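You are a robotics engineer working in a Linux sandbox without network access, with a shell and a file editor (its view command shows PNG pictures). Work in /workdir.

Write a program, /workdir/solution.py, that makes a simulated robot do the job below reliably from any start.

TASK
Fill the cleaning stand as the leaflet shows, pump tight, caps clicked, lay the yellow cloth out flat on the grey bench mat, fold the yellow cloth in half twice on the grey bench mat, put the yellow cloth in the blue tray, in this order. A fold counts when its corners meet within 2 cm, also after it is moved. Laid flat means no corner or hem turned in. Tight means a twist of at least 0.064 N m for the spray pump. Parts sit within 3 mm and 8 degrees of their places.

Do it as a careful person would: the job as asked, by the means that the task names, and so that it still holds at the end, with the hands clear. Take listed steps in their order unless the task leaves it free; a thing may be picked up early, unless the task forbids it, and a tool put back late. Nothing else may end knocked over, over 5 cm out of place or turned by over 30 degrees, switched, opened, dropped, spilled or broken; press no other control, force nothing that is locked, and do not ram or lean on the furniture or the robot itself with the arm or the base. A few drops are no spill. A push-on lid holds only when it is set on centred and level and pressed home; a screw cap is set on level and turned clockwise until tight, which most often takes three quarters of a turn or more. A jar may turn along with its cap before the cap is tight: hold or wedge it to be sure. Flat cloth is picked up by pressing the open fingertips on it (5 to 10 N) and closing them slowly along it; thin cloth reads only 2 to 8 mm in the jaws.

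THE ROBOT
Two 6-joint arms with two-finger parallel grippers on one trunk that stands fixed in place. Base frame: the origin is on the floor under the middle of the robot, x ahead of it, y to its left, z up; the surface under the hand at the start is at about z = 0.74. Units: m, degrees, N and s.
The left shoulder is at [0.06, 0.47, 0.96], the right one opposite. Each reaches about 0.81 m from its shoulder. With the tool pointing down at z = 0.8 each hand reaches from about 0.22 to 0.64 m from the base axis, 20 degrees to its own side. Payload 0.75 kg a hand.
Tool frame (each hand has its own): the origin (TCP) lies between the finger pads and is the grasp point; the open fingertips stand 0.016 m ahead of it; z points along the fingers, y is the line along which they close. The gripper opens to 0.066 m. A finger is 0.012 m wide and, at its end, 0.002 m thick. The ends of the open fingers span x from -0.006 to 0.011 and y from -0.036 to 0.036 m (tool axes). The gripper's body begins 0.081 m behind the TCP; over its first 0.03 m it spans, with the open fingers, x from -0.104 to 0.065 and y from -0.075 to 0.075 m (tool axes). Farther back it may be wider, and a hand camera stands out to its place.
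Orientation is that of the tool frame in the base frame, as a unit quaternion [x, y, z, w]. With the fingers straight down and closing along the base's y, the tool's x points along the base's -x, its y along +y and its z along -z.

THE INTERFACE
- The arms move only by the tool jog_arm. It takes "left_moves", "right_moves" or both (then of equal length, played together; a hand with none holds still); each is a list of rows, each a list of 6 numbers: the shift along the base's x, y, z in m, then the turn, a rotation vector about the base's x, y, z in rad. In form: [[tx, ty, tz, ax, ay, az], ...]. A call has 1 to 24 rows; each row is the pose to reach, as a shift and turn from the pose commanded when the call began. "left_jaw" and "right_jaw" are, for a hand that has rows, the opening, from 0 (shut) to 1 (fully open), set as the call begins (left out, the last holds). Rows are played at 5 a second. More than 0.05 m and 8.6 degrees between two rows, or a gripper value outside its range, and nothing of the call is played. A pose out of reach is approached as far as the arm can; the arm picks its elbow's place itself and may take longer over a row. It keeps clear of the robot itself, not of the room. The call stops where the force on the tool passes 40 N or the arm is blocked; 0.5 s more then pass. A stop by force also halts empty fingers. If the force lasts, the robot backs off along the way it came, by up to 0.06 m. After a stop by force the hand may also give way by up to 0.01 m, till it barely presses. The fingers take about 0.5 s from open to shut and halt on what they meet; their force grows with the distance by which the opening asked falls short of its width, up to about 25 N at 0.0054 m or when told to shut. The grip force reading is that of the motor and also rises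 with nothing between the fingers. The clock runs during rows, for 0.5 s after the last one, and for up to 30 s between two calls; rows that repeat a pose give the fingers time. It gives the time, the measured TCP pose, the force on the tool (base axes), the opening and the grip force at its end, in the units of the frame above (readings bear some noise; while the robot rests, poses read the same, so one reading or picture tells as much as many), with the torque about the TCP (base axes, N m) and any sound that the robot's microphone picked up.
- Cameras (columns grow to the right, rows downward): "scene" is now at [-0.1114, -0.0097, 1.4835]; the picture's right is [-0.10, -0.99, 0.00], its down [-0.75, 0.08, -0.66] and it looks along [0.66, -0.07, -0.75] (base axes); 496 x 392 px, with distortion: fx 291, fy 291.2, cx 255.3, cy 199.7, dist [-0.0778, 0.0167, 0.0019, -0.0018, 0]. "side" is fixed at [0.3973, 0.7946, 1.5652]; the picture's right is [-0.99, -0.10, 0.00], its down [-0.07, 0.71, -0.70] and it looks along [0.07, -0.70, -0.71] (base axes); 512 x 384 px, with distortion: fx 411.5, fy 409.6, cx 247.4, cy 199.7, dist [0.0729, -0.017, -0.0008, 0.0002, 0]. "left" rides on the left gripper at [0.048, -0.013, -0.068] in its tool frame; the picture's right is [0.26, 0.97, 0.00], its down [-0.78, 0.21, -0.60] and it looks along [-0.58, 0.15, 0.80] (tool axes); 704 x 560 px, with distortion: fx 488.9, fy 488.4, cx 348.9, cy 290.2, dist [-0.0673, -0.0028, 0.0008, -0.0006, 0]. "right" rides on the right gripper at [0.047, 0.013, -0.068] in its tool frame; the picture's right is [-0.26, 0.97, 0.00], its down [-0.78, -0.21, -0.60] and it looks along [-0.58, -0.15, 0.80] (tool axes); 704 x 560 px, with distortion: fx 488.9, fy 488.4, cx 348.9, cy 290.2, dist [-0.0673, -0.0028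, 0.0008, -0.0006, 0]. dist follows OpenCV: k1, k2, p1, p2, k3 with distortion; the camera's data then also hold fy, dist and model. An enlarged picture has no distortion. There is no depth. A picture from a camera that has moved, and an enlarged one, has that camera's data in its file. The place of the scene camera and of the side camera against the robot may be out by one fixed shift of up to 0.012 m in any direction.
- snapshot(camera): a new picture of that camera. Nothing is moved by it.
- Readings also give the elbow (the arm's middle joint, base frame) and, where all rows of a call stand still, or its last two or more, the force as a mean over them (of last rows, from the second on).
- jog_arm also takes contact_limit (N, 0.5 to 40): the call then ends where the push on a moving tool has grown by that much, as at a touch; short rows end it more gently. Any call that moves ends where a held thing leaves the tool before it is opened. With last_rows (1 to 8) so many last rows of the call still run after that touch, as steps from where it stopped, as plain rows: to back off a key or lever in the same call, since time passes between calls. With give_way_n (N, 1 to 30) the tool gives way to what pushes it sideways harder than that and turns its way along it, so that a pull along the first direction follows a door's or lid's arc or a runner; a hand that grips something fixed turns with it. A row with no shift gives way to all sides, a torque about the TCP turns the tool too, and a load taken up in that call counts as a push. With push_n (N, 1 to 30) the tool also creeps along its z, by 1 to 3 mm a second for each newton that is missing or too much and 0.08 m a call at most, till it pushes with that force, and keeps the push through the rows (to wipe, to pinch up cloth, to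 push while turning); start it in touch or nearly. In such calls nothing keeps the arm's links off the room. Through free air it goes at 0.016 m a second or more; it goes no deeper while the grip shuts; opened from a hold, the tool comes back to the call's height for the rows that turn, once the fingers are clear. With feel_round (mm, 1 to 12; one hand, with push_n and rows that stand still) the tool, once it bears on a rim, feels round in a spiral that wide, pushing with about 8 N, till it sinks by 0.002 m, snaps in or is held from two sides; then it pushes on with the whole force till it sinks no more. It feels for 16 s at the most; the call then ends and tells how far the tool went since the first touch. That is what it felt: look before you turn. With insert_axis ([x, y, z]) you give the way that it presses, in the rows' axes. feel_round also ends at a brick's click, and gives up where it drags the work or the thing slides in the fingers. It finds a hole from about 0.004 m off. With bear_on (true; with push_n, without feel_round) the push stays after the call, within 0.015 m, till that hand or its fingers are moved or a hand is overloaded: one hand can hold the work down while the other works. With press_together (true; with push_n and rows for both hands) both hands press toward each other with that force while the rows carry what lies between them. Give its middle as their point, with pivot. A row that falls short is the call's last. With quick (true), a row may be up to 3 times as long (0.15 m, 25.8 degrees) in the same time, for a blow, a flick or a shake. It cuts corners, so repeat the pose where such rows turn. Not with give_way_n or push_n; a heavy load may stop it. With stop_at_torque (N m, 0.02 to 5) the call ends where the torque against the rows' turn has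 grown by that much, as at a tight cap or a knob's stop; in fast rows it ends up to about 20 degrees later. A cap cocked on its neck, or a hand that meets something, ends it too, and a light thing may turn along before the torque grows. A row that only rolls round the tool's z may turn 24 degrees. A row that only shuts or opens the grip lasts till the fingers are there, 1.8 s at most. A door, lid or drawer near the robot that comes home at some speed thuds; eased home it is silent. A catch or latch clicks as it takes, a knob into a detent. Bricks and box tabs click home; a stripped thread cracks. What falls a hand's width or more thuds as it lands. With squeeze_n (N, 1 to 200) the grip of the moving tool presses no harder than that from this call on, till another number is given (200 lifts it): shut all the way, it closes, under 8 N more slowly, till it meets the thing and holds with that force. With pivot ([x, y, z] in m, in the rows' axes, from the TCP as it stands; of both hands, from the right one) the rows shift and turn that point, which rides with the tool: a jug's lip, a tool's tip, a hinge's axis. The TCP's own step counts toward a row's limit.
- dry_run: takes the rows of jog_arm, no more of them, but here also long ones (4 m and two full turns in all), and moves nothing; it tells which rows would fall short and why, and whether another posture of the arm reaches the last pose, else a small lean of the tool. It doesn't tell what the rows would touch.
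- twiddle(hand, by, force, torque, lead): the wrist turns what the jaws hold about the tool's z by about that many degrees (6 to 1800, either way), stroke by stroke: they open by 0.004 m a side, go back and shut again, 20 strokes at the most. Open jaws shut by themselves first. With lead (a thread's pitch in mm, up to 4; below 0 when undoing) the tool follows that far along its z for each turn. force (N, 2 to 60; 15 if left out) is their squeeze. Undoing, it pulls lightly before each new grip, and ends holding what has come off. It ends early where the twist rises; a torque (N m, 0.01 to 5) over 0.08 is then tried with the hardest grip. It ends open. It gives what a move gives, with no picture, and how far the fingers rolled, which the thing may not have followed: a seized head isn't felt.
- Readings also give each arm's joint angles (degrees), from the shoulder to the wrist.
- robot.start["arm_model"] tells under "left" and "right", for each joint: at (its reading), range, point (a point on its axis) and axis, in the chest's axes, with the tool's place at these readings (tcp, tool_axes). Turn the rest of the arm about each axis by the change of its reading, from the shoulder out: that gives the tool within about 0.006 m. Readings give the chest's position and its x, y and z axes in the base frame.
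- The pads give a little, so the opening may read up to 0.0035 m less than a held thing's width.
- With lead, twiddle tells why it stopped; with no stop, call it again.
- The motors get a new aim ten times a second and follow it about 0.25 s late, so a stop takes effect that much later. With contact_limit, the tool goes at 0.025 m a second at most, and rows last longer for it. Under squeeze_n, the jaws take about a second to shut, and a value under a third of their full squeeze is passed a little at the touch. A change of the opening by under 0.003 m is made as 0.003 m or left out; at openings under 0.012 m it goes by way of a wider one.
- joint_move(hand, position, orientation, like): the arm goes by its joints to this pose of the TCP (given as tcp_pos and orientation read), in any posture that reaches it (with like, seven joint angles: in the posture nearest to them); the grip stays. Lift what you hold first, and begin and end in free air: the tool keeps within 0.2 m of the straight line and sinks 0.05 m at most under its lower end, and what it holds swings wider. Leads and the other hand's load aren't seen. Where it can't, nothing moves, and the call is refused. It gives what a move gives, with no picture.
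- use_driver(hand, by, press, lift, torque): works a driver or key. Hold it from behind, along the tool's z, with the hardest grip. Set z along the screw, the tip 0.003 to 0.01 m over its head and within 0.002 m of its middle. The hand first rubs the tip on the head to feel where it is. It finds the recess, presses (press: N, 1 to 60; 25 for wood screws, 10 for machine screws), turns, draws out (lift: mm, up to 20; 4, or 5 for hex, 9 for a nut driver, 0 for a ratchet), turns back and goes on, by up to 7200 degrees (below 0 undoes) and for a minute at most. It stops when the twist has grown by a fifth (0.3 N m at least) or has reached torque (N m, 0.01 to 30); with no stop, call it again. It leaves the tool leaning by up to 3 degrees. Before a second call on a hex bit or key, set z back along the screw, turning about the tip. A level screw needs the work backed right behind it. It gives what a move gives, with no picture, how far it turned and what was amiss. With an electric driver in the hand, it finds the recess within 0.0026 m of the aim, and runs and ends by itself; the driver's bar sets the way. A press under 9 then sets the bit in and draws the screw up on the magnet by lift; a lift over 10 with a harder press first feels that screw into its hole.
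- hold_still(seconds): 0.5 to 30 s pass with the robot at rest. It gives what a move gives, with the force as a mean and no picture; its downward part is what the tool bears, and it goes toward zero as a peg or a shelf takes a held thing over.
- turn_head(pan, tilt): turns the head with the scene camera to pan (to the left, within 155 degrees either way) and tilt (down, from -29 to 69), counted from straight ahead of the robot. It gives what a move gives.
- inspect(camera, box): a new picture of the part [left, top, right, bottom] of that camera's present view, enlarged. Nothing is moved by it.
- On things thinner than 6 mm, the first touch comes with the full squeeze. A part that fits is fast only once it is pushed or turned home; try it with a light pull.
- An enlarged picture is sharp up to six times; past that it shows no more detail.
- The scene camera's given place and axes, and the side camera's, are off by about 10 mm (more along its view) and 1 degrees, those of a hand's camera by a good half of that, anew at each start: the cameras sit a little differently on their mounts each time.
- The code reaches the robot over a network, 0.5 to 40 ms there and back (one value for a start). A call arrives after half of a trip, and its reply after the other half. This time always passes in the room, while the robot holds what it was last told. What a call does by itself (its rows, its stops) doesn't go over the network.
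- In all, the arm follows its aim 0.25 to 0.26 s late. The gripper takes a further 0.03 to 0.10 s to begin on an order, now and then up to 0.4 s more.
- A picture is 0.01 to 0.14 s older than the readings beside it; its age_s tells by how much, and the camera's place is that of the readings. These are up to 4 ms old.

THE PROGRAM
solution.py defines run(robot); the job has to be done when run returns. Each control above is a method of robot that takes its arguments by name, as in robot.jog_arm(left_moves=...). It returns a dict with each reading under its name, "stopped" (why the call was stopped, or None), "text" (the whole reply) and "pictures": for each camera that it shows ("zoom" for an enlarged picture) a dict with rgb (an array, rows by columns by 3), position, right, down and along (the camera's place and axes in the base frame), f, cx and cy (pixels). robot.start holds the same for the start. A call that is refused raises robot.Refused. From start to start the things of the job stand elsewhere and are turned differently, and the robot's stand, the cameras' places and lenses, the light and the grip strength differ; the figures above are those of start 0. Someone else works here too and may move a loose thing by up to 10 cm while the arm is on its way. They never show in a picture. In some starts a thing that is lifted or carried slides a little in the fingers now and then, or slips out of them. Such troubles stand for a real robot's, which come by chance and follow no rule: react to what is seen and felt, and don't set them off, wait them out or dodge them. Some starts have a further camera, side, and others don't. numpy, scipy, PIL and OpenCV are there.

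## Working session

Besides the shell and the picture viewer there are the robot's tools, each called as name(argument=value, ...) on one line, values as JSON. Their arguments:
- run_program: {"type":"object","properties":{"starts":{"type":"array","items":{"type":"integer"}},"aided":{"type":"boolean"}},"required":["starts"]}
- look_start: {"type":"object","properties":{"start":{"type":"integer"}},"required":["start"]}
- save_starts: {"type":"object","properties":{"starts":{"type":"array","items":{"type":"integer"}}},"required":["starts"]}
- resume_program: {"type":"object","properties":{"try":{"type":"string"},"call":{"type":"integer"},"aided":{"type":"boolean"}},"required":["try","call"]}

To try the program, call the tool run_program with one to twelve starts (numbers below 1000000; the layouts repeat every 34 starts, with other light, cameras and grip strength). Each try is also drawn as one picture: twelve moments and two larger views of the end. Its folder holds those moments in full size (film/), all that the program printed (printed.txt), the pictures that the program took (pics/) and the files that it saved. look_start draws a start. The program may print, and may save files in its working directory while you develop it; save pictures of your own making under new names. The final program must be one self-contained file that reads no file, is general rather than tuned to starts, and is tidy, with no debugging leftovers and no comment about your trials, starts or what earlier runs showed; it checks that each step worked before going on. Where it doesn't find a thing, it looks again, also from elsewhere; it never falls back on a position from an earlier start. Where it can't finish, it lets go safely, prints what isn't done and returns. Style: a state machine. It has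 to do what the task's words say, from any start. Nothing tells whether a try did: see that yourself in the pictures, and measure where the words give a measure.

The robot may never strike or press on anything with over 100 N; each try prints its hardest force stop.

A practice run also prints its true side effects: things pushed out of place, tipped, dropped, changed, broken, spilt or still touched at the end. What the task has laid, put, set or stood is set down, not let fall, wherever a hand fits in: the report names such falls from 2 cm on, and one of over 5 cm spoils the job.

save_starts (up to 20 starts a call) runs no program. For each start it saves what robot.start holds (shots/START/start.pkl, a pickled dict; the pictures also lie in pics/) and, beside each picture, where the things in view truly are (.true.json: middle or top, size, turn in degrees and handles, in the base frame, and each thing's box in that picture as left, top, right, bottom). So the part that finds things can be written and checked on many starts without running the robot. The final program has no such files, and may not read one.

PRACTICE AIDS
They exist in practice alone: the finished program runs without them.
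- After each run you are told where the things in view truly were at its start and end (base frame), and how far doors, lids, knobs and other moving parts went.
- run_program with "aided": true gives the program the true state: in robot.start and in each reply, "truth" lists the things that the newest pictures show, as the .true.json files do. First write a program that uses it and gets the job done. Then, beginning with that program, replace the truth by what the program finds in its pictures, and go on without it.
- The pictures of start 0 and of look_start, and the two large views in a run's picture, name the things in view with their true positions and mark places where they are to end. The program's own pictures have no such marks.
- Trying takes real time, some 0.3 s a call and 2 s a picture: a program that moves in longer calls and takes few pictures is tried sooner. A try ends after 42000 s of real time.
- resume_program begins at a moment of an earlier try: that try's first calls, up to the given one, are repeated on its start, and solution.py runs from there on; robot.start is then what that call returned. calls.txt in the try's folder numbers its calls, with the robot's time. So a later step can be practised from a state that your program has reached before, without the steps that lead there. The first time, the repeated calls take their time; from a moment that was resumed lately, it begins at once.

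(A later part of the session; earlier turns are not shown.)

```bash
cd /workdir/runs/046_start588; ls pics/*.png | sed 's#pics/##;s#.png##' | awk -F_ '$1>=100 && $1<=200' | tr '\n' ' '; cat pics/$(ls pics | grep scene.json | sed -n 20p) | head -c 600; echo; cat /workdir/parts/p85_cloth.py | grep -n "def "
```

```text
125_left 126_zoom 130_left 164_zoom 165_zoom 166_zoom 169_left 187_left 188_zoom 192_right 197_right {"position": [-0.1127, 0.0048, 1.4814], "right": [0.0508, -0.9987, 0.0], "down": [-0.765, -0.0389, -0.6428], "along": [0.642, 0.0327, -0.766], "f": 284.5, "cx": 255.3, "cy": 199.7, "fy": 284.7, "dist": [-0.0778, 0.0167, 0.0019, -0.0018, 0], "model": "radial", "age_s": 0.038}
14:def cheapest(planner, options):
25:def gap_between(points, others):
29:def patch(corner, first, second):
41:    def __init__(self, hem, inward, bite, layers=1, gap=0.008):
47:    def tool_at(self, yaw, tilt):
53:    def closing(self, R):
57:    def leaning(self, lean):
61:    def shift(self, shift):
68:    def __init__(self, bench):
72:    def look(self, layers=1):
80:    def tip(self, hand):
83:    def arms_gap(self, poses, width):
90:    def closing_room(self, tool, opening):
94:    def ways_to(self, hand, pinch, most_skew, end):
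109:    def plan_pinches(self, pinches, most_skew, ends=None):
128:    def held_at(self, hand, tip, R):
139:    def shifted_hold(self, hand, shift):
147:    def posed(self, pinches, tips, turning=0.0, lean=None):
161:    def sweep(self, waypoints, step=0.03):
177:    def peek(self, pinches):
183:    def touch(self, pinches):
193:    def take(self, pinches):
209:    def press_down(self, pinches):
221:    def let_go(self, outward=np.zeros(3)):
228:    def put_down(self):
246:def turning_to_square(left, right):
251:def laying_line(start, end, hanging):
261:    def __init__(self, bench):
266:    def near_edge(self):
270:    def crowding(self, points):
274:    def work_place(self):
281:    def is_spent(self, corner):
284:    def choices(self, outline, place, stuck):
307:    def open_up(self, outline, boldness):
337:    def take_spots(self, outline, corners, pinches):
347:    def plan_drag(self, hand, place, corner, stuck):
358:    def plan_trail(self, hand, place, pinch, most_skew):
366:    def plan_hang(self, place, *pair):
384:    def level_with(self, pinches, place, half, turning, ahead, z):
388:    def plan_lay_toward(self, pinches, place, half, turning):
399:    def plan_lay_away(self, pinches, place, half, turning):
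407:    def half_gap(self):
410:    def pull_taut(self, pinches, place, turning):
421:    def lay_out(self, pinches, place, turning, fresh):
464:def folding_way(ends, layers):
472:    def __init__(self, bench):
476:    def near_pinches(self, quad, layers, ends=None):
486:    def strip_places(self):
499:    def half_lay(self, pinches, ends, turning):
511:    def plan_first_fold(self, quad):
531:    def plan_second_fold(self, quad):
537:        def held(offset, lean):
543:    def sight_corner(self, outline, pinch, place, inward):
552:    def sight_corners(self, corners, inwards, reach, layers, cameras):
564:    def take_corners(self, quad, pinches):
576:    def short_of(self, pinches, ends, back, drag):
587:    def draw_over(self, pinches, ends, *backs, drag=0.0):
590:    def land_sheet(self, pinches, ends):
598:    def land_strip(self, pinches, ends, width):
606:        def sighted(reach):
628:    def fold(self, quad, pinches, waypoints, ends):
642:    def open_corner(self, quad):
646:    def side_view(self, corner, outward):
656:    def corner_gap(self, outline):
669:    def unfold(self, outline):
681:    def pat(self, outline):
690:    def move_stack(self, outline, goal):
```

```bash
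cd /workdir/runs/046_start588; ls pics/*.png | sed 's#pics/##;s#.png##' | sort -n | awk -F_ '$1>=380 && $1<=860' | grep -E "scene" | tr '\n' ' '; python3 - <<'E'
import cv2, glob, numpy as np, re
fs=sorted(glob.glob('pics/*_scene.png'),key=lambda f:int(re.findall(r'(\d+)_',f)[0]))
fs=[f for f in fs if 380<=int(re.findall(r'(\d+)_',f)[0])<=860]
T={int(l.split()[0]):l.split()[1] for l in open('calls.txt') if l[0].isdigit()}
ims=[]
for f in fs[:30]:
    n=int(re.findall(r'(\d+)_',f)[0]); im=cv2.imread(f)[110:310,190:496].copy()
    cv2.putText(im,'%d %ss'%(n,T.get(n)),(3,14),0,0.5,(0,0,255),1); ims.append(im)
while len(ims)%5: ims.append(ims[0]*0)
cv2.imwrite('/tmp/m.png',np.vstack([np.hstack(ims[i:i+5]) for i in range(0,len(ims),5)]))
E
sed -n 281,336p /workdir/parts/p85_cloth.py; sed -n 669,730p /workdir/parts/p85_cloth.py
```

```text
397_scene 428_scene 467_scene 492_scene 503_scene 522_scene 554_scene 587_scene 621_scene 654_scene 684_scene 713_scene 742_scene 775_scene 808_scene 837_scene     def is_spent(self, corner):
        return any(length(at_height(corner.place - spot, 0)) < 0.07 for spot in self.last_held)

    def choices(self, outline, place, stuck):
        """The corners and pairs of corners by which to take the cloth, each with its worth; any spot of the outline may do."""
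        spots = [Corner(outline.points, outline.shown, index) for index in range(0, len(outline.points), 20)]
        trust = {corner: (0.1 + 0.9 * corner.quality) * (0.35 if self.is_spent(corner) else 1) for corner in outline.corners}
        trust.update(dict.fromkeys(spots, 0.02))
        astray = ramp(length(outline.points.mean(0) - place - AHEAD * CLOTH_SIDE / 2), 0.08, 0.16)
        singles, pairs = [(0.00001, (spot,)) for spot in spots], []
        for corner in outline.corners:
            pull = at_height(place + LEFT * HALF_HEM - corner.place, 0)
            gain = astray * ramp(length(pull), 0.03, 0.1) * (1 - 0.5 * unit(pull) @ corner.inward) / 6
            gain *= ramp(outline.area / CLOTH_SIDE ** 2, 0.85, 0.65)
            singles.append((trust[corner] * (1 + corner.sharpness if stuck else gain + 0.0001), (corner,)))
        handy = ([corner for corner in trust if length(at_height(corner.place - SHOULDER[hand], 0)) < 0.69
                  and corner.place[0] > PLATFORM_EDGE[0] + 0.06] for hand in HANDS)
        for pair in itertools.product(*handy):
            gap, turning = length(pair[0].place - pair[1].place), abs(turning_to_square(*pair))
            if 0.12 < gap < 0.33 and turning < 125 * DEG:
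                run = min(outline.run_between(*pair), outline.run_between(*pair[::-1]))
                ease = 1 - 0.15 * turning - (pair[0].place[0] + pair[1].place[0]) / 2 + place[0]
                like_hem = 0.5 * gap + np.exp(-((run - CLOTH_SIDE) / 0.07) ** 2)
                pairs.append((trust[pair[0]] * trust[pair[1]] * ease * like_hem, pair))
        return singles + sorted(pairs, key=lambda option: -option[0])[:30]

    def open_up(self, outline, boldness):
        """Do the likeliest thing to get the cloth flat; with more boldness, unlikelier things get their turn.

        A cloth that stays small, however often it is hung up, is stuck in itself.
        """
        area, place = outline.area / CLOTH_SIDE ** 2, self.work_place()
        if area > self.best_area + 0.05:
            self.best_area, self.vain_hangs = area, 0
        stuck = self.vain_hangs >= (2 if area < 0.62 else 6)
        options = [(worth * np.exp(boldness * self.chance.normal()), corners)
                   for worth, corners in self.choices(outline, place, stuck)]
        for worth, corners in sorted(options, key=lambda option: -option[0]):
            try:
                pinches, waypoints = (self.plan_hang(place, *corners) if len(corners) == 2 else
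                                      cheapest(self.plan_drag, [(hand, place, *corners, stuck) for hand in HANDS]))
            except Trouble:
                continue
            note("  ACTION", worth, [(c.place[:2], c.quality) for c in corners], "stuck", stuck)
            self.take_spots(outline, corners, pinches)
            self.sweep(waypoints)
            if len(corners) == 2:
                self.vain_hangs += 1
                way = self.lay_out(pinches, place, turning_to_square(*corners), not all(map(self.is_spent, corners)))
            else:
                way, self.best_area = -AHEAD, 0.0
            self.last_held = [self.tip(hand).p + way * BITE for hand in self.holding]
            self.let_go(way)
            return
        raise Trouble("no corner of the cloth is within reach")

    def unfold(self, outline):
        """Lift the folded cloth by a corner of its top layer, so that it falls open, and lay it down at the work place."""
        quad = outline.quad()
        corner = self.open_corner(quad)
        pinch = Pinch(corner, unit(quad.mean(0) - corner), 0.068, outline.layers, -0.026)
        _, pinches, waypoints = self.plan_trail("right", self.work_place(), pinch, 90)
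        self.peek(pinches)
        self.take(pinches)
        self.sweep(waypoints[:1], 0.02)
        self.sweep(waypoints[1:])
        self.let_go(-AHEAD)

    def pat(self, outline):
        """Press down the top layer's corner, which a pinch leaves curled up."""
        side, way = self.open_sides
        pinch = Pinch(self.open_corner(outline.quad()) - way * 0.033, -side, 0.034, 4, -0.012)
        self.plan_pinches({"right": pinch}, 90)
        self.travel({"right": pinch.tool.shifted(UP * 0.07)}, pinch.opening)
        self.touch({"right": pinch})
        self.sweep([{"right": pinch.tool.shifted(UP * 0.05)}], 0.015)

    def move_stack(self, outline, goal):
        """Lift the folded cloth by its four corners and lay it down along a diagonal of the goal's axes."""
        quad = outline.quad()
        corner = self.open_corner(quad)
        inward, diagonal = unit(quad.mean(0) - corner), 2 * length(quad.mean(0) - corner)
        way = max((goal.R @ heading(angle * DEG) for angle in range(45, 360, 90)), key=lambda way: -way @ inward)
        turning = wrap(bearing(-way) - bearing(inward))
        pinch = Pinch(corner, inward, STACK_BITE, 4)
        pinches, hanging = {"right": pinch}, diagonal - STACK_BITE
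        self.plan_pinches(pinches, 15, {"right": (goal.p, turning)})
        waypoints = [self.posed(pinches, {"right": pinch.spot + inward * 0.03 + UP * (hanging + 0.05)})]
        line = [(0.125, hanging + 0.04)] + laying_line(0.125, STACK_BITE - 0.01 - diagonal / 2, hanging)
        waypoints += [self.posed(pinches, {"right": goal.p - way * back + UP * (z + 0.016)}, turning) for back, z in line]
        self.sight_corner(self.peek(pinches)["right"], pinch, corner, inward)
        self.take(pinches)
        thickness = self.cell.arms["right"].width
        self.sweep(waypoints[:1], 0.015)
        probe("stack up")
        self.sweep(waypoints[1:2], 0.02)
        self.sweep(waypoints[2:], 0.012)
        probe("stack down")
        self.corner_lost = self.cell.arms["right"].width < thickness - 0.0011
        self.let_go(way)
        probe("released")
        self.open_sides = [rot_z(turning) @ side for side in self.open_sides]
```

View /tmp/m.png

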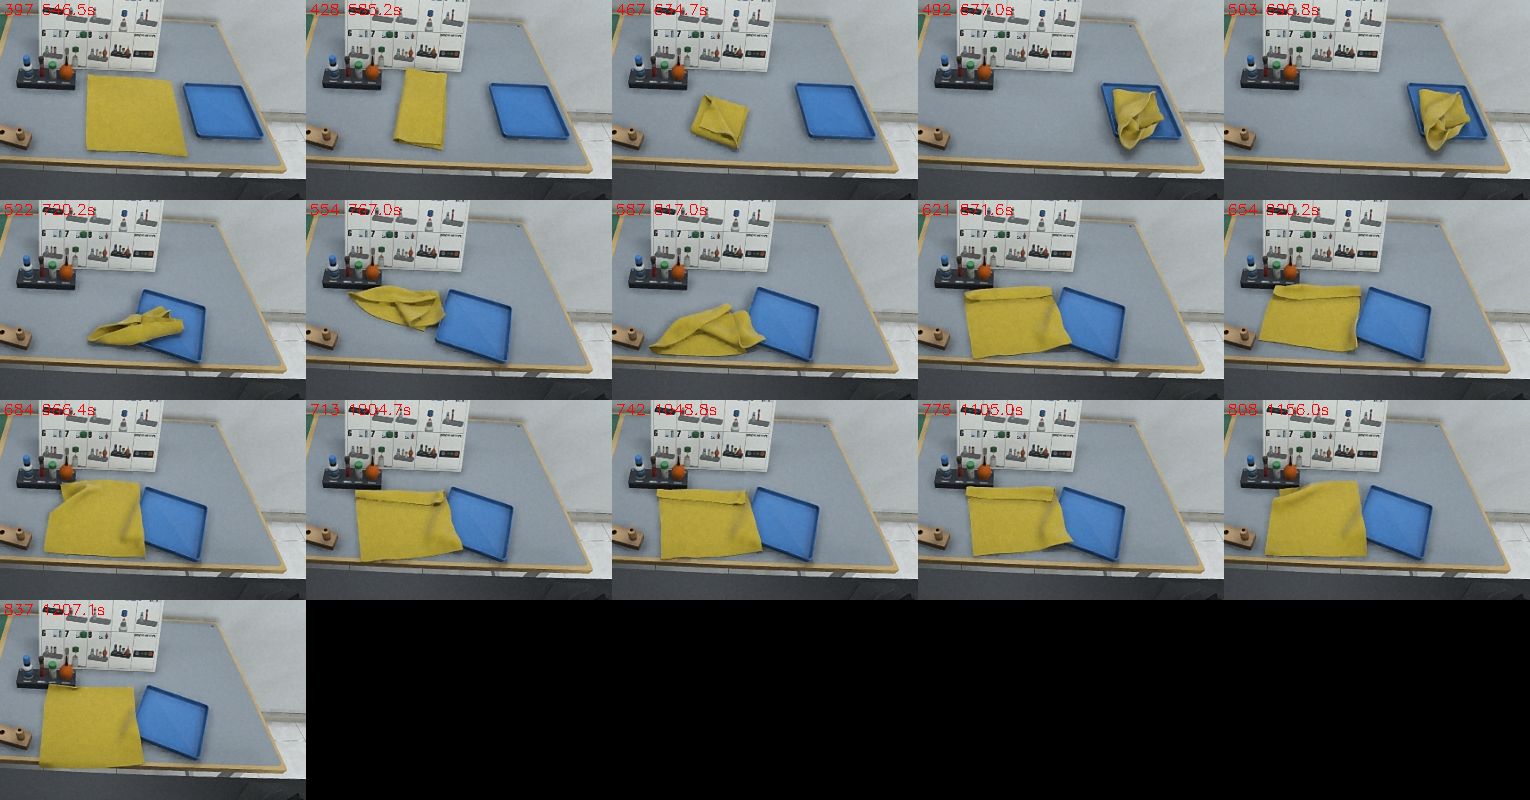

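```bash
cd /workdir/runs/046_start588; ls pics/*.png | sed 's#pics/##;s#.png##' | sort -n | awk -F_ '$1>=428 && $1<=525' | tr '\n' ' '; python3 - <<'E'
import cv2, glob, numpy as np, re
fs=sorted(glob.glob('pics/*.png'),key=lambda f:int(re.findall(r'(\d+)_',f)[0]))
fs=[f for f in fs if 445<=int(re.findall(r'(\d+)_',f)[0])<=523 and 'scene' not in f]
ims=[]
for f in fs[:24]:
    im=cv2.resize(cv2.imread(f),(380,300),interpolation=cv2.INTER_AREA)
    cv2.putText(im,f[5:-4],(3,14),0,0.5,(0,0,255),1); ims.append(im)
while len(ims)%4: ims.append(ims[0]*0)
cv2.imwrite('/tmp/m.png',np.vstack([np.hstack(ims[i:i+4]) for i in range(0,len(ims),4)]))
E
sed -n 36,232p /workdir/parts/p85_cloth.py
```

```text
428_scene 429_zoom 430_zoom 432_right 434_right 437_left 438_right 449_zoom 450_right 452_right 454_right 456_right 457_zoom 459_right 460_zoom 467_scene 468_zoom 469_zoom 471_right 473_right 492_scene 493_zoom 503_scene 504_zoom 505_zoom 507_right 522_scene 523_zoom 524_zoom     """A hold on a hem: one fingertip starts a gap outside it, the other one a bite inside.

    With a gap below zero both start on the cloth, and take its top layer alone.
    """

    def __init__(self, hem, inward, bite, layers=1, gap=0.008):
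        self.inward, self.layers, self.opening, self.step = inward, layers, bite + gap, PINCH_STEP[layers] * (gap > 0)
        self.spot = at_height(hem + inward * (bite - self.opening / 2), TABLE + 0.005 * layers * (gap < 0))
        self.tool, self.yaw, self.pinned = None, 0.0, None
        self.flap, self.beside = bite, 0.0

    def tool_at(self, yaw, tilt):
        """The tool with its open fingertips down, the outer one lower by the cloth's thickness."""
        R = tool_down(yaw, tilt)
        R = turn(np.cross(self.closing(R), UP) * self.step / self.opening) @ R
        return Pose(at_height(self.spot - R @ FINGERTIP, self.spot[2] + fingertip_drop(R, self.opening)), R)

    def closing(self, R):
        """The way from the outer finger to the inner one."""
        return R[:, 1] * np.sign(R[:, 1] @ self.inward)

    def leaning(self, lean):
        """The tool's axes with its body that far over the cloth."""
        return turn(np.cross(UP, self.inward) * (self.step / self.opening + lean)) @ self.tool.R

    def shift(self, shift):
        self.spot, self.tool = self.spot + at_height(shift, 0), self.tool.shifted(at_height(shift, 0))


class Holder(Mover):
    """Takes hold of the cloth, carries it and lets it go."""

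    def __init__(self, bench):
        super().__init__(bench)
        self.holding = []

    def look(self, layers=1):
        """The cloth's whole outline, with the hands out of the way."""
        self.park()
        rough = Outline(self.cell.view("scene"))
        view = self.cell.view("scene", rough.points, 0.04)
        self.bench.mark_cloth([view])
        return Outline(view, layers)

    def tip(self, hand):
        return self.cell.arms[hand].pose * TIP

    def arms_gap(self, poses, width):
        """How far the arms keep from each other, truly or as the robot reckons it from its readings."""
        if len(poses) < 2:
            return np.inf
        read = {hand: forward(hand, self.cell.calibration.joints_for(hand, poses[hand])) for hand in HANDS}
        return min(gap_between(*(arm_skin(hand, both[hand], width) for hand in HANDS)) for both in (poses, read))

    def closing_room(self, tool, opening):
        """How far the line along which the fingertips close keeps from the things."""
        return self.bench.room(tool.world(FINGERTIP + np.outer(np.linspace(-0.5, 0.5, 9) * opening, LEFT)), ["cloth"]).min()

    def ways_to(self, hand, pinch, most_skew, end):
        """Costs, yaws and tool poses for a pinch, the plainest first; end is a place and a turn for the wrist to get to."""
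        ways = [(abs(tilt) + abs(skew) * 45 / max(most_skew, 45), bearing(pinch.inward) + (skew + flip) * DEG, tilt * DEG)
                for skew in range(-most_skew, most_skew + 1, 15) for flip in (-90, 90) for tilt in range(-30, 46, 5)]
        for cost, yaw, tilt in sorted(ways):
            tool = pinch.tool_at(yaw, tilt)
            if (all(within_reach(hand, pose, 20 * DEG) for pose in (tool, tool * PEEK))
                    and self.closing_room(tool, pinch.opening) > 0.012):
                first = inverse(hand, tool)[5]
                last = inverse(hand, Pose(end[0], tool_down(yaw + end[1])))[5] if end else first
                if max(abs(first), abs(last)) < 150 * DEG and abs(last - first) < np.pi:
                    room = self.bench.arm_room(hand, tool, pinch.opening, ["cloth"])
                    if room > 0.001 and self.bench.arm_room(hand, tool * PEEK, JAW_SPAN, ["cloth"]) > 0.008:
                        yield cost + posture_cost(hand, tool) + abs(last) / DEG / 10 + 15 * (room < 0.005), yaw, tool

    def plan_pinches(self, pinches, most_skew, ends=None):
        """Give the pinches the best tool poses that go together; returns what they cost."""
        ways = [[(*way, arm_skin(hand, way[2], pinch.opening)) for way in itertools.islice(
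            self.ways_to(hand, pinch, most_skew, ends and ends[hand]), 8 if len(pinches) == 1 else 60)]
            for hand, pinch in pinches.items()]
        best = np.inf, None
        for choice in sorted(itertools.product(*ways), key=lambda choice: sum(way[0] for way in choice)):
            cost = sum(way[0] for way in choice)
            if cost < best[0] and (len(choice) == 1 or gap_between(choice[0][3], choice[1][3]) > LEAST_GAP):
                gap = min(self.arms_gap({hand: way[2] * back for hand, way in zip(pinches, choice)}, width)
                          for back, width in ((UNTURNED, 0.045), (PEEK, JAW_SPAN)))
                cost += 1.5 * max(GOOD_GAP - gap, 0) / MM
                best = (cost, choice) if gap > LEAST_GAP and cost < best[0] else best
        if not best[1]:
            raise Trouble("the cloth is out of reach")
        for pinch, way in zip(pinches.values(), best[1]):
            pinch.yaw, pinch.tool = way[1:3]
        return best[0]

    def held_at(self, hand, tip, R):
        """The tool with its fingertips there that leans least from R, within reach and clear of the things."""
        outward = unit(at_height(tip - SHOULDER[hand], 0))
        for out, aside in LEANS:
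            pose = Pose(tip, turn(np.cross(outward, UP) * out + outward * aside) @ R) * TIP.inverse()
            roll, pitch = inverse(hand, pose)[3:5]
            if (within_reach(hand, pose, 22 * DEG) and abs(roll) < 70 * DEG and 23 * DEG < pitch < 116 * DEG
                    and self.bench.arm_room(hand, pose, 0.025, ["cloth"]) > 0.003):
                return pose
        raise Trouble(f"the {hand} hand cannot hold the cloth where it has to")

    def shifted_hold(self, hand, shift):
        """The tool with its fingertips shifted from where they are, or as near to that as the arm gets."""
        tip = self.tip(hand).shifted(shift)
        try:
            return self.held_at(hand, tip.p, tip.R)
        except Trouble:
            return pulled_in(hand, tip * TIP.inverse())

    def posed(self, pinches, tips, turning=0.0, lean=None):
        """Tool poses that have the pinched spots at these places, turned by that much; two hands lean apart.

        The hands are upright; with a lean over the cloth, they keep the sideways lean of the pinch instead.
        """
        middle = np.mean(list(tips.values()), 0)
        axes = {hand: tool_down(pinch.yaw) if lean is None else pinch.leaning(lean) for hand, pinch in pinches.items()}
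        for apart in (12, 24, 36) if lean is None else (0, 8, 16):
            poses = {hand: self.held_at(hand, tips[hand], turn(np.cross(unit(middle - tips[hand]), UP) * apart * DEG)
                                        @ rot_z(turning) @ R) for hand, R in axes.items()}
            if self.arms_gap(poses, 0.02) > LEAST_GAP:
                return poses
        raise Trouble("the hands would come too near each other")

    def sweep(self, waypoints, step=0.03):
        """Lead the fingertips straight from one set of tool poses to the next, and check that they keep the cloth."""
        if not waypoints:
            return
        arms = self.cell.arms
        paths = {hand: [arms[hand].pose] for hand in waypoints[0]}
        for poses in waypoints:
            legs = {hand: (path[-1] * TIP, poses[hand] * TIP) for hand, path in paths.items()}
            shares = max((eased(start.offset_to(end), step) for start, end in legs.values()), key=len)
            for hand, (start, end) in legs.items():
                paths[hand] += [start.toward(end, share) * TIP.inverse() for share in shares]
        self.cell.follow({hand: path[1:] for hand, path in paths.items()})
        note("  swept", [(hand, (arms[hand].pose.p - path[-1].p) * 1e3, arms[hand].width) for hand, path in paths.items()])
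        if any(arms[hand].width < 0.0008 for hand in self.holding):
            raise Trouble("the cloth has slipped out of the fingers")

    def peek(self, pinches):
        """Go above the pinches with open fingers; returns the outline that each hand's camera sees."""
        self.park(set(HANDS) - set(pinches))
        self.travel({hand: pinch.tool * PEEK for hand, pinch in pinches.items()}, JAW_SPAN)
        return {hand: Outline(self.cell.view(hand), pinch.layers) for hand, pinch in pinches.items()}

    def touch(self, pinches):
        """Set the open fingertips down on the cloth, and press."""
        if min(self.closing_room(pinch.tool, pinch.opening) for pinch in pinches.values()) < 0.008:
            raise Trouble("the fingers would catch more than the cloth")
        above = {z: {hand: pinch.tool.shifted(UP * z * MM) for hand, pinch in pinches.items()} for z in (70, 20, 1)}
        self.cell.move_both(above[70], 0.03, {hand: pinch.opening for hand, pinch in pinches.items()}, squeeze_n=200)
        self.sweep([above[20]], 0.02)
        self.sweep([above[1]], 0.008)
        self.press_down(pinches)

    def take(self, pinches):
        """Press the open fingertips on the cloth, close them along it and lift it a little."""
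        cell, arms = self.cell, self.cell.arms
        self.touch(pinches)
        for hand, pinch in pinches.items():
            pinch.pinned = self.tip(hand).p + pinch.closing(arms[hand].pose.R) * arms[hand].width / 2
        self.holding = list(pinches)
        for share in (0.65, 0.3, 0):
            cell.grip({hand: pinch.opening * share for hand, pinch in pinches.items()}, 1 if share else 2)
        note("  pinched", [(hand, (arms[hand].pose.p - pinches[hand].tool.p) * 1e3, arms[hand].width) for hand in pinches])
        self.sweep([{hand: pinch.tool.shifted(UP * 0.035) for hand, pinch in pinches.items()}], 0.015)
        for hand in pinches:
            if not arms[hand].anchored:
                cell.anchor(hand, arms[hand].pose.shifted(UP * 0.015))
        probe("taken")

    def press_down(self, pinches):
        """Push harder, a few newtons at a time, till the fingertips are down and sink no more."""
        arms, pressing = self.cell.arms, list(pinches)
        for _ in range(4):
            before = {hand: arms[hand].pose.p[2] for hand in pressing}
            self.cell.play({hand: [arms[hand].aim + arms[hand].pushing(-UP * 4)] for hand in pressing})
            note("  press", [(hand, (arms[hand].pose.p - pinches[hand].tool.p) * 1e3, arms[hand].force) for hand in pressing])
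            pressing = [hand for hand in pressing if arms[hand].force[2] < 12
                        and not before[hand] - 0.0015 < arms[hand].pose.p[2] < pinches[hand].tool.p[2] + 0.002]
            if not pressing:
                break

    def let_go(self, outward=np.zeros(3)):
        """Open the fingers, ease them off the held hem that way, and open them wide before they rise."""
        hands, self.holding = self.holding, []
        for wider, shift in ((0.024, outward * 0.006 + UP * 0.014), (0.022, UP * 0.055)):
            self.cell.grip({hand: self.cell.arms[hand].width + wider for hand in hands}, 2, squeeze_n=200)
            self.sweep([{hand: self.shifted_hold(hand, shift) for hand in hands}], 0.02)

    def put_down(self):
        """Lower whatever is held of the cloth, and let go of it."""
        hands, self.holding = [hand for hand in self.holding if self.cell.arms[hand].width > 0.0008], []
        if hands:
            self.sweep([{hand: self.shifted_hold(hand, UP * (TABLE + 0.03 - self.tip(hand).p[2])) for hand in hands}])
```

View /tmp/m.png

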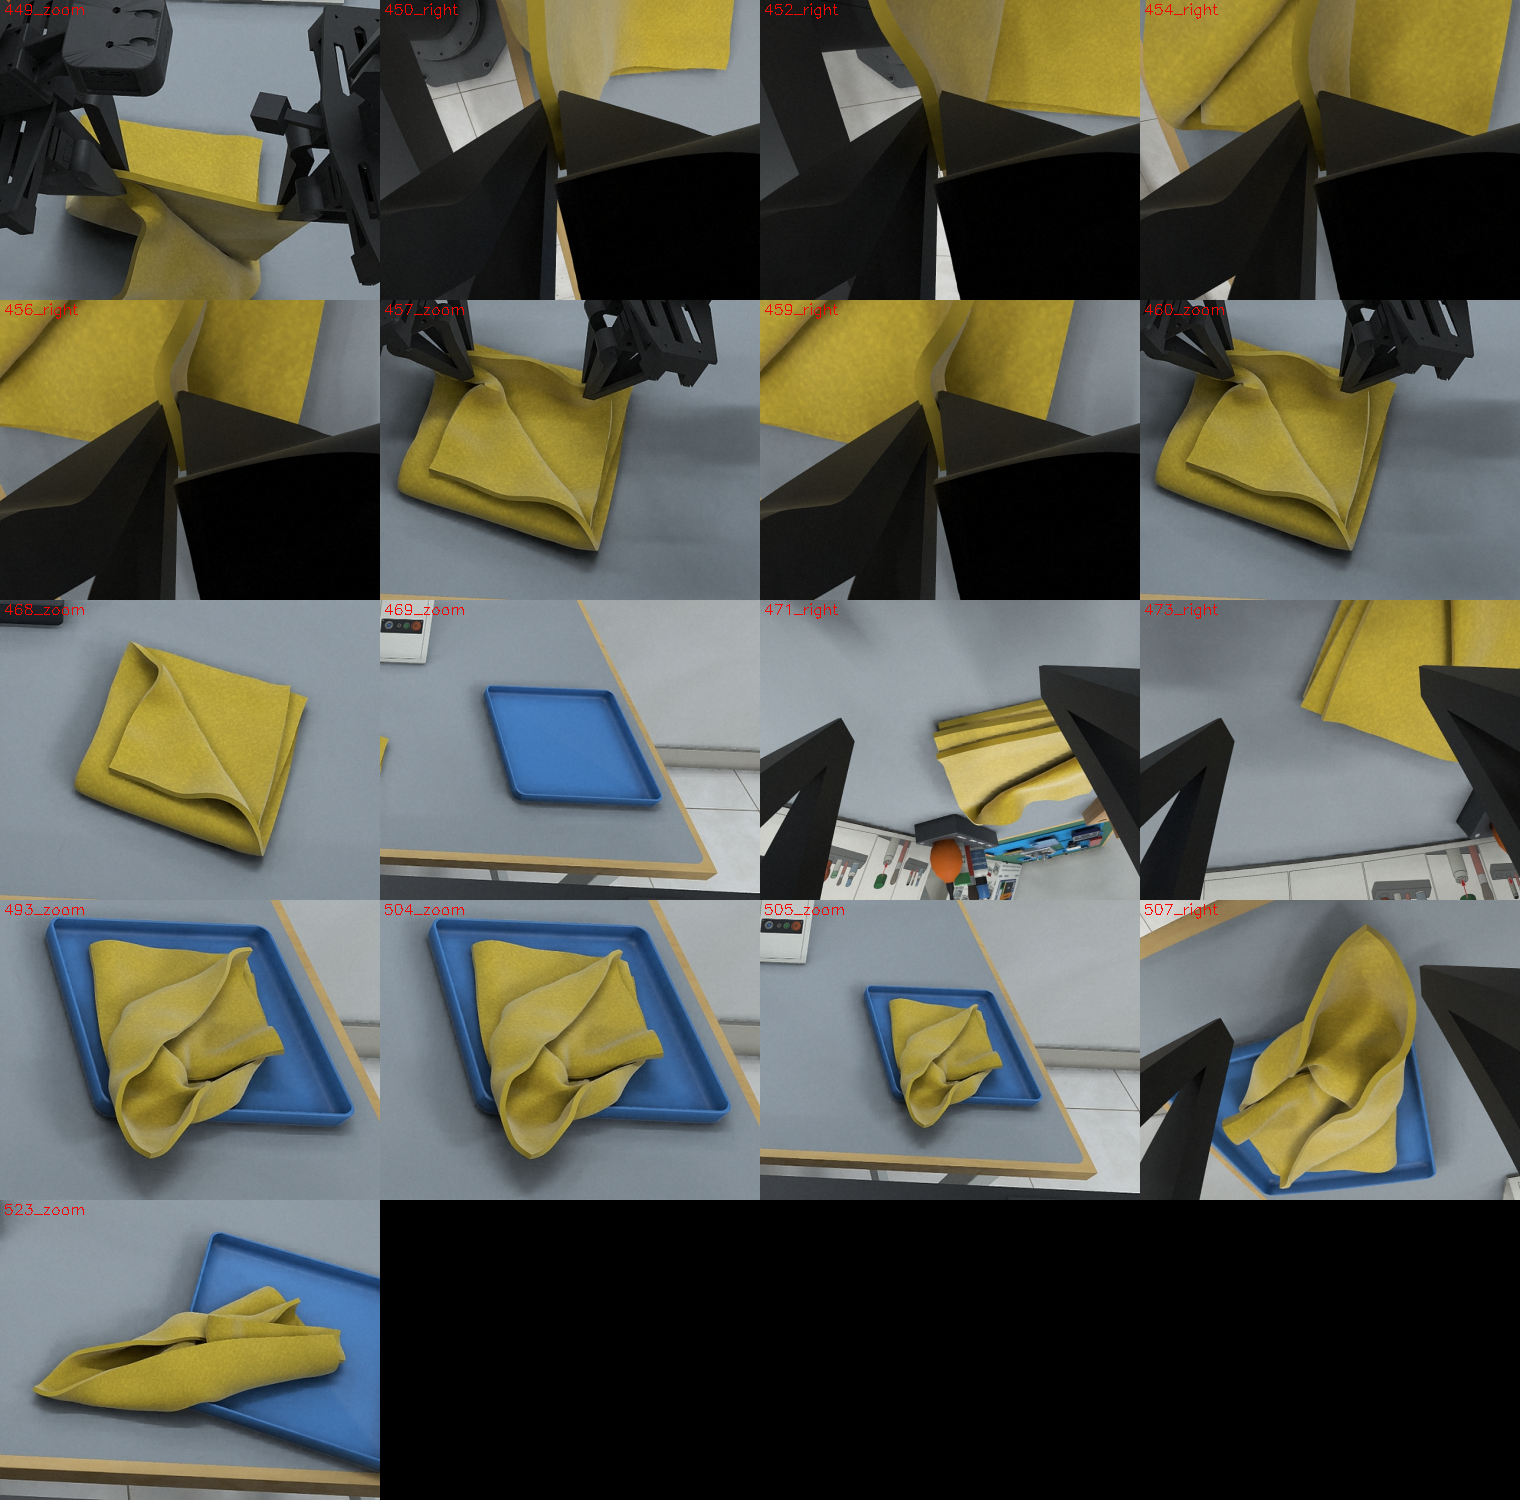

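```bash
cd /workdir; sed -n 337,365p parts/p85_cloth.py; sed -n 540,668p parts/p85_cloth.py
```

```text
    def take_spots(self, outline, corners, pinches):
        """Pinch the cloth where the hands' cameras find these corners of its outline, which may stand up from the table."""
        for (hand, near), corner in zip(self.peek(pinches).items(), corners):
            tip = corner.place + corner.inward * 0.006
            seen = near.height_on_ray(outline.view.pose.p, tip)
            if seen is None:
                raise Trouble("the cloth is not where it was")
            pinches[hand].shift(seen - tip)
        self.take(pinches)

    def plan_drag(self, hand, place, corner, stuck):
        """One hand draws a corner to the near left of the work place; a stuck cloth is hung up on the way."""
        if stuck:
            return self.plan_trail(hand, place, Pinch(corner.place, corner.inward, self.chance.uniform(0.02, 0.03)), 15)
        goal, pinches = place + TRAIL[-1], {hand: Pinch(corner.place, corner.inward, 0.044)}
        turning = np.clip(wrap(bearing(corner.place - goal) - bearing(corner.inward)), -70 * DEG, 70 * DEG)
        cost, spot = self.plan_pinches(pinches, 90, {hand: (goal, turning)}), pinches[hand].spot
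        rise = 0.03 + 0.12 * ramp(unit(goal - spot) @ corner.inward, 0, 0.7)
        return cost, pinches, [self.posed(pinches, {hand: spot + (goal - spot) * share + UP * z}, turning * share)
                               for share, z in ((0.2, rise), (0.6, rise), (1, 0))]

    def plan_trail(self, hand, place, pinch, most_skew):
        """One hand hangs the cloth up by this pinch, turns it across the trail, and lays it down along that."""
        turning = wrap(2 * (bearing(TRAIL[1] - TRAIL[-1]) - bearing(pinch.inward)) + np.pi) / 2
        cost = self.plan_pinches({hand: pinch}, most_skew, {hand: (place + TRAIL[-1], turning)})
        risen = at_height(pinch.spot + (place + TRAIL[0] - pinch.spot) * 0.2, TABLE + 0.3)
        return cost, {hand: pinch}, [self.posed({hand: pinch}, {hand: tip}, turning * share)
                                     for tip, share in zip([risen, *(place + TRAIL)], (0, 0.5, 1, 1, 1))]

        held(ahead * 0.135 + UP * 0.02, FLAP_LEAN)  # the landing has to be within reach too
        return pinches, [held(UP * 0.17, -FLAP_LEAN)], quad[[3, 2]] + shift - ahead * 0.118

    def sight_corner(self, outline, pinch, place, inward):
        """The corner that a pinch belongs to, as the hand's camera sees it; the pinch is moved along with it."""
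        (seen,), hems = square_corners([outline], place[None], [inward], 0.025, 0.05)
        note("  corner", hems, (seen - place) * 1e3)
        if hems < 2:
            raise Trouble("the cloth is not where it was")
        pinch.shift(seen - place)
        return seen

    def sight_corners(self, corners, inwards, reach, layers, cameras):
        """Where corners of the part that lies on the table are, as far as these cameras see them."""
        outlines = []
        for camera in cameras:
            view = self.cell.view(camera, corners if camera == "scene" else None, 0.08)
            with suppress(Trouble):
                outlines.append(Outline(view, layers))
        seen, _ = square_corners(outlines, corners, inwards, reach, 0.01 + 0.03 * layers)
        note("  ends", _, (seen - corners)[:, :2] * 1e3)
        probe("ends", seen)
        return seen

    def take_corners(self, quad, pinches):
        """Take the near side, and note how far from its corners each hand holds it; returns the side's length."""
        along, inward = unit(quad[1] - quad[0]), pinches["left"].inward
        corners = [self.sight_corner(near, pinches[hand], corner, unit(inward + along * SIDE[hand]))
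                   for (hand, near), corner in zip(self.peek(pinches).items(), quad)]
        probe("corners", corners)
        self.take(pinches)
        for pinch, corner in zip(pinches.values(), corners):
            pinch.flap, pinch.beside = (pinch.pinned - corner) @ inward, (pinch.pinned - corner) @ along
        note("  flaps", {h: (p.flap * 1e3, p.beside * 1e3, self.cell.arms[h].width * 1e3) for h, p in pinches.items()})
        return length(corners[1] - corners[0])

    def short_of(self, pinches, ends, back, drag):
        """Tool poses that far short of those from which the held corners drop onto the ends; higher after a drag."""
        layers, along = pinches["left"].layers, unit(ends[1] - ends[0])
        height = 0.021 + 2 * layers * LAYER + max(back + drag - LEVEL_RUN[layers], 0) * (back > 0)
        axes = np.array([along, folding_way(ends, layers)])
        tips = {hand: at_height(end + np.add(AIM_PAST[layers][hand], [pinch.beside, -pinch.flap - back]) @ axes,
                                TABLE + min(height, HIGHEST_HOLD))
                for (hand, pinch), end in zip(pinches.items(), ends)}
        turning = wrap(bearing(np.cross(UP, along)) - bearing(pinches["left"].inward))
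        return self.posed(pinches, tips, turning, FLAP_LEAN if layers == 2 else None)

    def draw_over(self, pinches, ends, *backs, drag=0.0):
        self.sweep([self.short_of(pinches, ends, back, drag) for back in backs], 0.013)

    def land_sheet(self, pinches, ends):
        """Draw the held side over the lying half, sighting both of its corners on the way; returns them."""
        for reach, backs in ((0.07, [0.125]), (0.025, [0.08, 0.05, 0.028, 0.012, 0])):
            along, way = unit(ends[1] - ends[0]), folding_way(ends, 1)
            ends = self.sight_corners(ends, [unit(along - way), unit(-along - way)], reach, 1, ("scene", *HANDS))
            self.draw_over(pinches, ends, *backs)
        return ends

    def land_strip(self, pinches, ends, width):
        """Draw the held end over the lying half, and again and farther while that half is too long; returns its ends.

        Only the right end has corners. Under the held end, the right hand's camera alone can tell where they are.
        """
        way = pinches["right"].inward
        left = np.cross(UP, way)

        def sighted(reach):
            return self.sight_corners(ends[1:], [unit(left - way)], reach, 2, ["right"])[0] - ends[1]

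        end = self.sight_corners(ends, [unit(-left - way), unit(left - way)], 0.03, 2, ["scene", "right"])[1]
        ends, farther = np.array([end + left * width, end]) - way * 0.004, 0.0
        self.draw_over(pinches, ends, 0.11)
        for backs in ([0.08, 0.05, 0.028], [0.012, 0]):
            ends = ends + sighted(0.016)
            self.draw_over(pinches, ends, *backs)
        for _ in range(2):
            end = ends[1] + way * (sighted(0.016) @ way)
            view = self.cell.view("scene", [end, end + left * 0.07 - way * STACK_LENGTH], 0.06)
            lying = Outline(view, 4).length_from(end, -way, left)
            short = min(lying - STACK_LENGTH, 0.016) if lying else (end - ends[1]) @ way - farther
            note("  lying", lying, short * 1e3)
            probe("lying", [*end, lying or 0])
            if short < 0.003:
                break
            farther += short
            self.draw_over(pinches, ends + way * farther, 0.04, 0.012, 0, drag=farther)
        return ends

    def fold(self, quad, pinches, waypoints, ends):
        """Take the near side along the waypoints, and lay it down so that the corners meet."""
        layers = pinches["left"].layers
        self.best_area, self.last_held, self.corner_lost = 0.0, [], False
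        note("  FOLD", layers, ends)
        width = self.take_corners(quad, pinches)
        self.sweep(waypoints[:-len(HALF_LAY)], 0.025)
        self.sweep(waypoints[-len(HALF_LAY):], 0.015)
        ends = self.land_sheet(pinches, ends) if layers == 1 else self.land_strip(pinches, ends, width)
        probe("folded", (pinches, ends))
        self.open_sides[layers - 1] = folding_way(ends, layers)
        self.let_go(self.open_sides[layers - 1])
        probe("released")

    def open_corner(self, quad):
        """The corner of the folded cloth at which its four corners lie."""
        return quad[(quad @ sum(self.open_sides)).argmax()]

    def side_view(self, corner, outward):
        """A picture of a corner from outside and a little above, by the right hand's camera; None if it cannot get there."""
        for rise, skew in itertools.product(np.array([33, 45]) * DEG, sorted(np.arange(-60, 61, 15) * DEG, key=abs)):
            place = corner + (outward * np.cos(rise) + UP * np.sin(rise)) * 0.085
            pose = looking_at("right", place, bearing(-outward) + skew, corner)
            if within_reach("right", pose, 20 * DEG) and self.bench.arm_room("right", pose, JAW_SPAN, ["cloth"]) > 0.008:
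                self.travel({"right": pose}, JAW_SPAN)
                return self.cell.view("right")
        return None

    def corner_gap(self, outline):
        """How far the corners of the folded cloth are from meeting, at the worst that can be seen."""
        quad, gaps = outline.quad(), [0.0]
        ends = sorted(quad[np.argsort(quad @ self.open_sides[0])[2:]], key=lambda end: -end @ self.open_sides[1])
        for corner, other in itertools.islice(itertools.permutations(ends), 4 // outline.layers):
            way = unit(corner - other)
            view = self.side_view(corner, np.cross(UP, way) * np.sign(np.cross(UP, way) @ self.open_sides[0]))
            if view:
                gaps.append(hem_gap(view, corner, way, outline.layers))
                probe("inspected", [*corner, *way, outline.layers, gaps[-1]])
        note("  gaps", np.array(gaps) * 1e3)
        return max(gaps)
```

```bash
cd /workdir; cat dev/t_ev.py | head -50; ls runs | grep -E "^0(36|43|28)" ; ls runs/043_start207; grep -h "pinched" runs/043_start207/printed.txt | head -20
```

```text
"""fold geometry from events.pkl: t_ev.py RUN.."""
import sys,glob,pickle
from dv import *
np.set_printoptions(precision=0,suppress=True,linewidth=240)
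def events(d):
    try: f=open(d+'/events.pkl','rb')
    except OSError: return []
    E=[]
    while True:
        try: E.append(pickle.load(f))
        except EOFError: return E
def folds(run):
    for d in sorted(glob.glob(f'/workdir/runs/{run}_start*')):
        cur=None
        for e in events(d):
            if e['tag']=='corners': cur=dict(dir=d.split('/')[-1],corners=e,ends=[],layers=e['folds'])
            elif cur is not None:
                if e['tag']=='ends': cur['ends'].append(e)
                else: cur[e['tag']]=e
                if e['tag']=='judge':
                    if 'folded' in cur: yield cur
                    cur=None
def spread(C): return length((C[:,None]-C[None])[...,:2]).max()*1e3
if __name__=='__main__':
  FF=[r for run in sys.argv[1:] for r in folds(run)]
  for r in FF:
    if r['layers']!=1: continue
    c0,cf,cj=r['corners']['C'],r['folded']['C'],r['judge']['C']; seen=r['corners']['data']
    H=[int(length((c0-c)[:,:2]).argmin()) for c in seen]; rest=[i for i in range(4) if i not in H]; Ly=[rest[int(length(c0[rest]-c0[i]).argmin())] for i in H]
    bias=seen-c0[H]; bias[:,2]=0; ends=r['folded']['ends']; al=unit(ends[1]-ends[0]); way=np.cross(al,UP); F=np.array([al,way])*1e3
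    f=lambda v:(v@F.T).ravel(); T=np.array([r['folded']['tips'][h][0] for h in HANDS]); fl=np.array([r['folded']['flap'][h] for h in HANDS])*1e3
    rel=(cj[H]-T+bias)@F.T; rel[:,0]+=fl[:,1]; rel[:,1]-=fl[:,0]
    st=''.join('HS'[int(r['taken']['C'][i][2]-r['taken']['tips'][h][0][2]>0.012)] for h,i in zip(HANDS,H))
    print(r['dir'][9:],r['judge']['n'],st,'F1 top-ly',f(cj[H]-cj[Ly]),'d',length((cj[H]-cj[Ly])[:,:2])*1e3,'sighterr',f(ends-r['ends'][-1]['C'][Ly]-bias),'lymv',f(r['ends'][-1]['C'][Ly]-r['ends'][0]['C'][Ly]),f(cf[Ly]-r['ends'][-1]['C'][Ly]),f(cj[Ly]-cf[Ly]),'c-tip',rel.ravel(),'flap',fl[:,0],'z',cj[H,2]*1e3-740)
  for r in FF:
    if r['layers']!=2: continue
    c0,cf,cj=r['corners']['C'],r['folded']['C'],r['judge']['C']; seen=r['corners']['data'][1]
    o=np.argsort(length((c0-seen)[:,:2])); O,I=sorted(o[:2],key=lambda i:c0[i,2]); B,T=sorted(o[2:],key=lambda i:c0[i,2])
    ends=r['folded']['ends']; al=unit(ends[1]-ends[0]); way=np.cross(UP,al); F=np.array([way,al])*1e3; f=lambda v:F@v
    bias=f(seen)-np.array([min(f(c0[O])[0],f(c0[I])[0]),max(f(c0[O])[1],f(c0[I])[1])]); cl=r['ends'][-1]['C']
    serr=f(ends[1])-bias-np.maximum(f(cl[B]),f(cl[T])); tip=r['folded']['tips']['right'][0]; fl=np.array(r['folded']['flap']['right'])*1e3
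    print(r['dir'][9:],r['judge']['n'],'F2 I-O0',f(c0[I]-c0[O]),'T-B0',f(c0[T]-c0[B]),'w',np.array(list(r['taken']['w'].values()))*1e3,'bias',bias,'sighterr',serr,'Bmv',f(cl[B]-r['ends'][0]['C'][B]),f(cf[B]-cl[B]),f(cj[B]-cf[B]),'after-B: T',f(cj[T]-cj[B]),'I',f(cj[I]-cj[B]),'O',f(cj[O]-cj[B]),'I,O-tip-flap',f(cj[I]-tip)+bias-[fl[0],-fl[1]],f(cj[O]-tip)+bias-[fl[0],-fl[1]],'max %.0f'%spread(cj))
028_start144
028_start146
028_start173
028_start195
028_start45
028_start52
028_start69
028_start84
028_start98
036_start136
036_start147
036_start180
036_start207
036_start212
036_start229
036_start243
036_start250
036_start86
043_start207
043_start229
043_start260
043_start262
043_start266
043_start267
043_start270
043_start271
043_start278
cal.pkl
calls.txt
events.pkl
film.png
img
log.pkl
notes.txt
printed.txt
solution.py
state
```

```bash
cd /workdir/dev; cat > /tmp/x1.py <<'E'
from t_ev import *
np.set_printoptions(precision=1,suppress=True,linewidth=240)
rows=[]
for run in ['024','028','036','043']:
    for r in folds(run):
        if r['layers']!=2: continue
        w=r['taken']['w']; w2=r['folded'].get('w',{})
        rows.append((w['right']*1e3,w['left']*1e3,w2.get('right',0)*1e3,w2.get('left',0)*1e3,spread(r['judge']['C']),r['dir']))
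for x in sorted(rows): print('R %.1f L %.1f | end R %.1f L %.1f | spread %.0f %s'%x)
w1=np.array([[r['taken']['w'][h]*1e3 for h in HANDS] for run in ['036','043'] for r in folds(run) if r['layers']==1]); print('one layer',np.percentile(w1,[0,5,50,95,100]))
E
PYTHONPATH=.:$PYTHONPATH timeout 300 python3 /tmp/x1.py 2>&1 | tail -90
```

```text
R 4.4 L 7.7 | end R 4.4 L 7.3 | spread 17 043_start271
R 4.8 L 10.6 | end R 4.5 L 10.9 | spread 16 043_start207
R 5.9 L 5.9 | end R 5.6 L 5.6 | spread 20 043_start266
R 5.9 L 10.2 | end R 5.9 L 9.9 | spread 13 043_start278
R 6.0 L 7.8 | end R 6.0 L 7.5 | spread 16 024_start50
R 6.1 L 9.2 | end R 6.1 L 9.2 | spread 11 043_start271
R 6.2 L 7.0 | end R 6.2 L 5.9 | spread 14 028_start146
R 6.2 L 9.1 | end R 6.2 L 9.1 | spread 23 028_start84
R 6.3 L 5.9 | end R 6.3 L 5.9 | spread 19 036_start147
R 6.3 L 7.2 | end R 6.3 L 6.8 | spread 23 036_start243
R 6.4 L 6.4 | end R 6.4 L 6.2 | spread 32 036_start86
R 6.4 L 7.4 | end R 6.4 L 6.4 | spread 16 043_start267
R 6.5 L 4.1 | end R 6.1 L 4.1 | spread 25 028_start45
R 6.5 L 6.1 | end R 6.5 L 6.1 | spread 41 036_start180
R 6.5 L 8.3 | end R 6.5 L 8.6 | spread 34 036_start180
R 6.5 L 9.5 | end R 6.5 L 8.2 | spread 21 024_start64
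R 6.5 L 10.3 | end R 6.0 L 10.0 | spread 15 043_start229
R 6.5 L 10.3 | end R 6.3 L 10.6 | spread 18 036_start243
R 6.5 L 10.6 | end R 6.4 L 10.9 | spread 11 028_start69
R 6.6 L 7.8 | end R 6.4 L 7.6 | spread 20 043_start260
R 6.7 L 6.7 | end R 6.7 L 6.7 | spread 19 036_start250
R 6.7 L 9.6 | end R 6.7 L 8.1 | spread 16 036_start250
R 6.7 L 10.7 | end R 6.7 L 10.7 | spread 19 024_start46
R 6.8 L 5.7 | end R 6.7 L 5.5 | spread 22 043_start262
R 6.8 L 7.5 | end R 6.5 L 7.1 | spread 20 036_start136
R 6.9 L 6.0 | end R 6.9 L 5.7 | spread 17 036_start212
R 6.9 L 8.7 | end R 6.9 L 7.2 | spread 22 036_start212
R 7.0 L 7.8 | end R 7.0 L 7.8 | spread 15 024_start46
R 7.2 L 6.5 | end R 7.2 L 6.5 | spread 20 024_start71
R 7.2 L 9.3 | end R 6.9 L 8.4 | spread 16 024_start50
R 7.2 L 9.9 | end R 7.2 L 10.1 | spread 15 043_start262
R 7.3 L 7.6 | end R 7.0 L 7.6 | spread 14 043_start266
R 7.3 L 8.4 | end R 7.0 L 8.4 | spread 57 036_start147
R 7.4 L 8.0 | end R 7.4 L 7.6 | spread 17 024_start90
R 7.6 L 6.5 | end R 7.2 L 6.5 | spread 19 024_start71
R 7.6 L 10.8 | end R 7.3 L 10.6 | spread 19 043_start260
R 7.7 L 10.2 | end R 5.0 L 10.2 | spread 17 028_start144
R 8.7 L 10.3 | end R 8.4 L 10.3 | spread 16 043_start262
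R 9.0 L 6.5 | end R 8.8 L 6.5 | spread 22 028_start98
R 9.2 L 5.7 | end R 9.2 L 5.5 | spread 17 028_start98
R 9.3 L 9.5 | end R 9.5 L 9.1 | spread 13 043_start262
R 9.4 L 7.8 | end R 9.1 L 7.7 | spread 13 028_start173
R 9.7 L 6.0 | end R 9.8 L 5.8 | spread 14 043_start270
one layer [2.5 3.3 4.  5.8 7. ]
```

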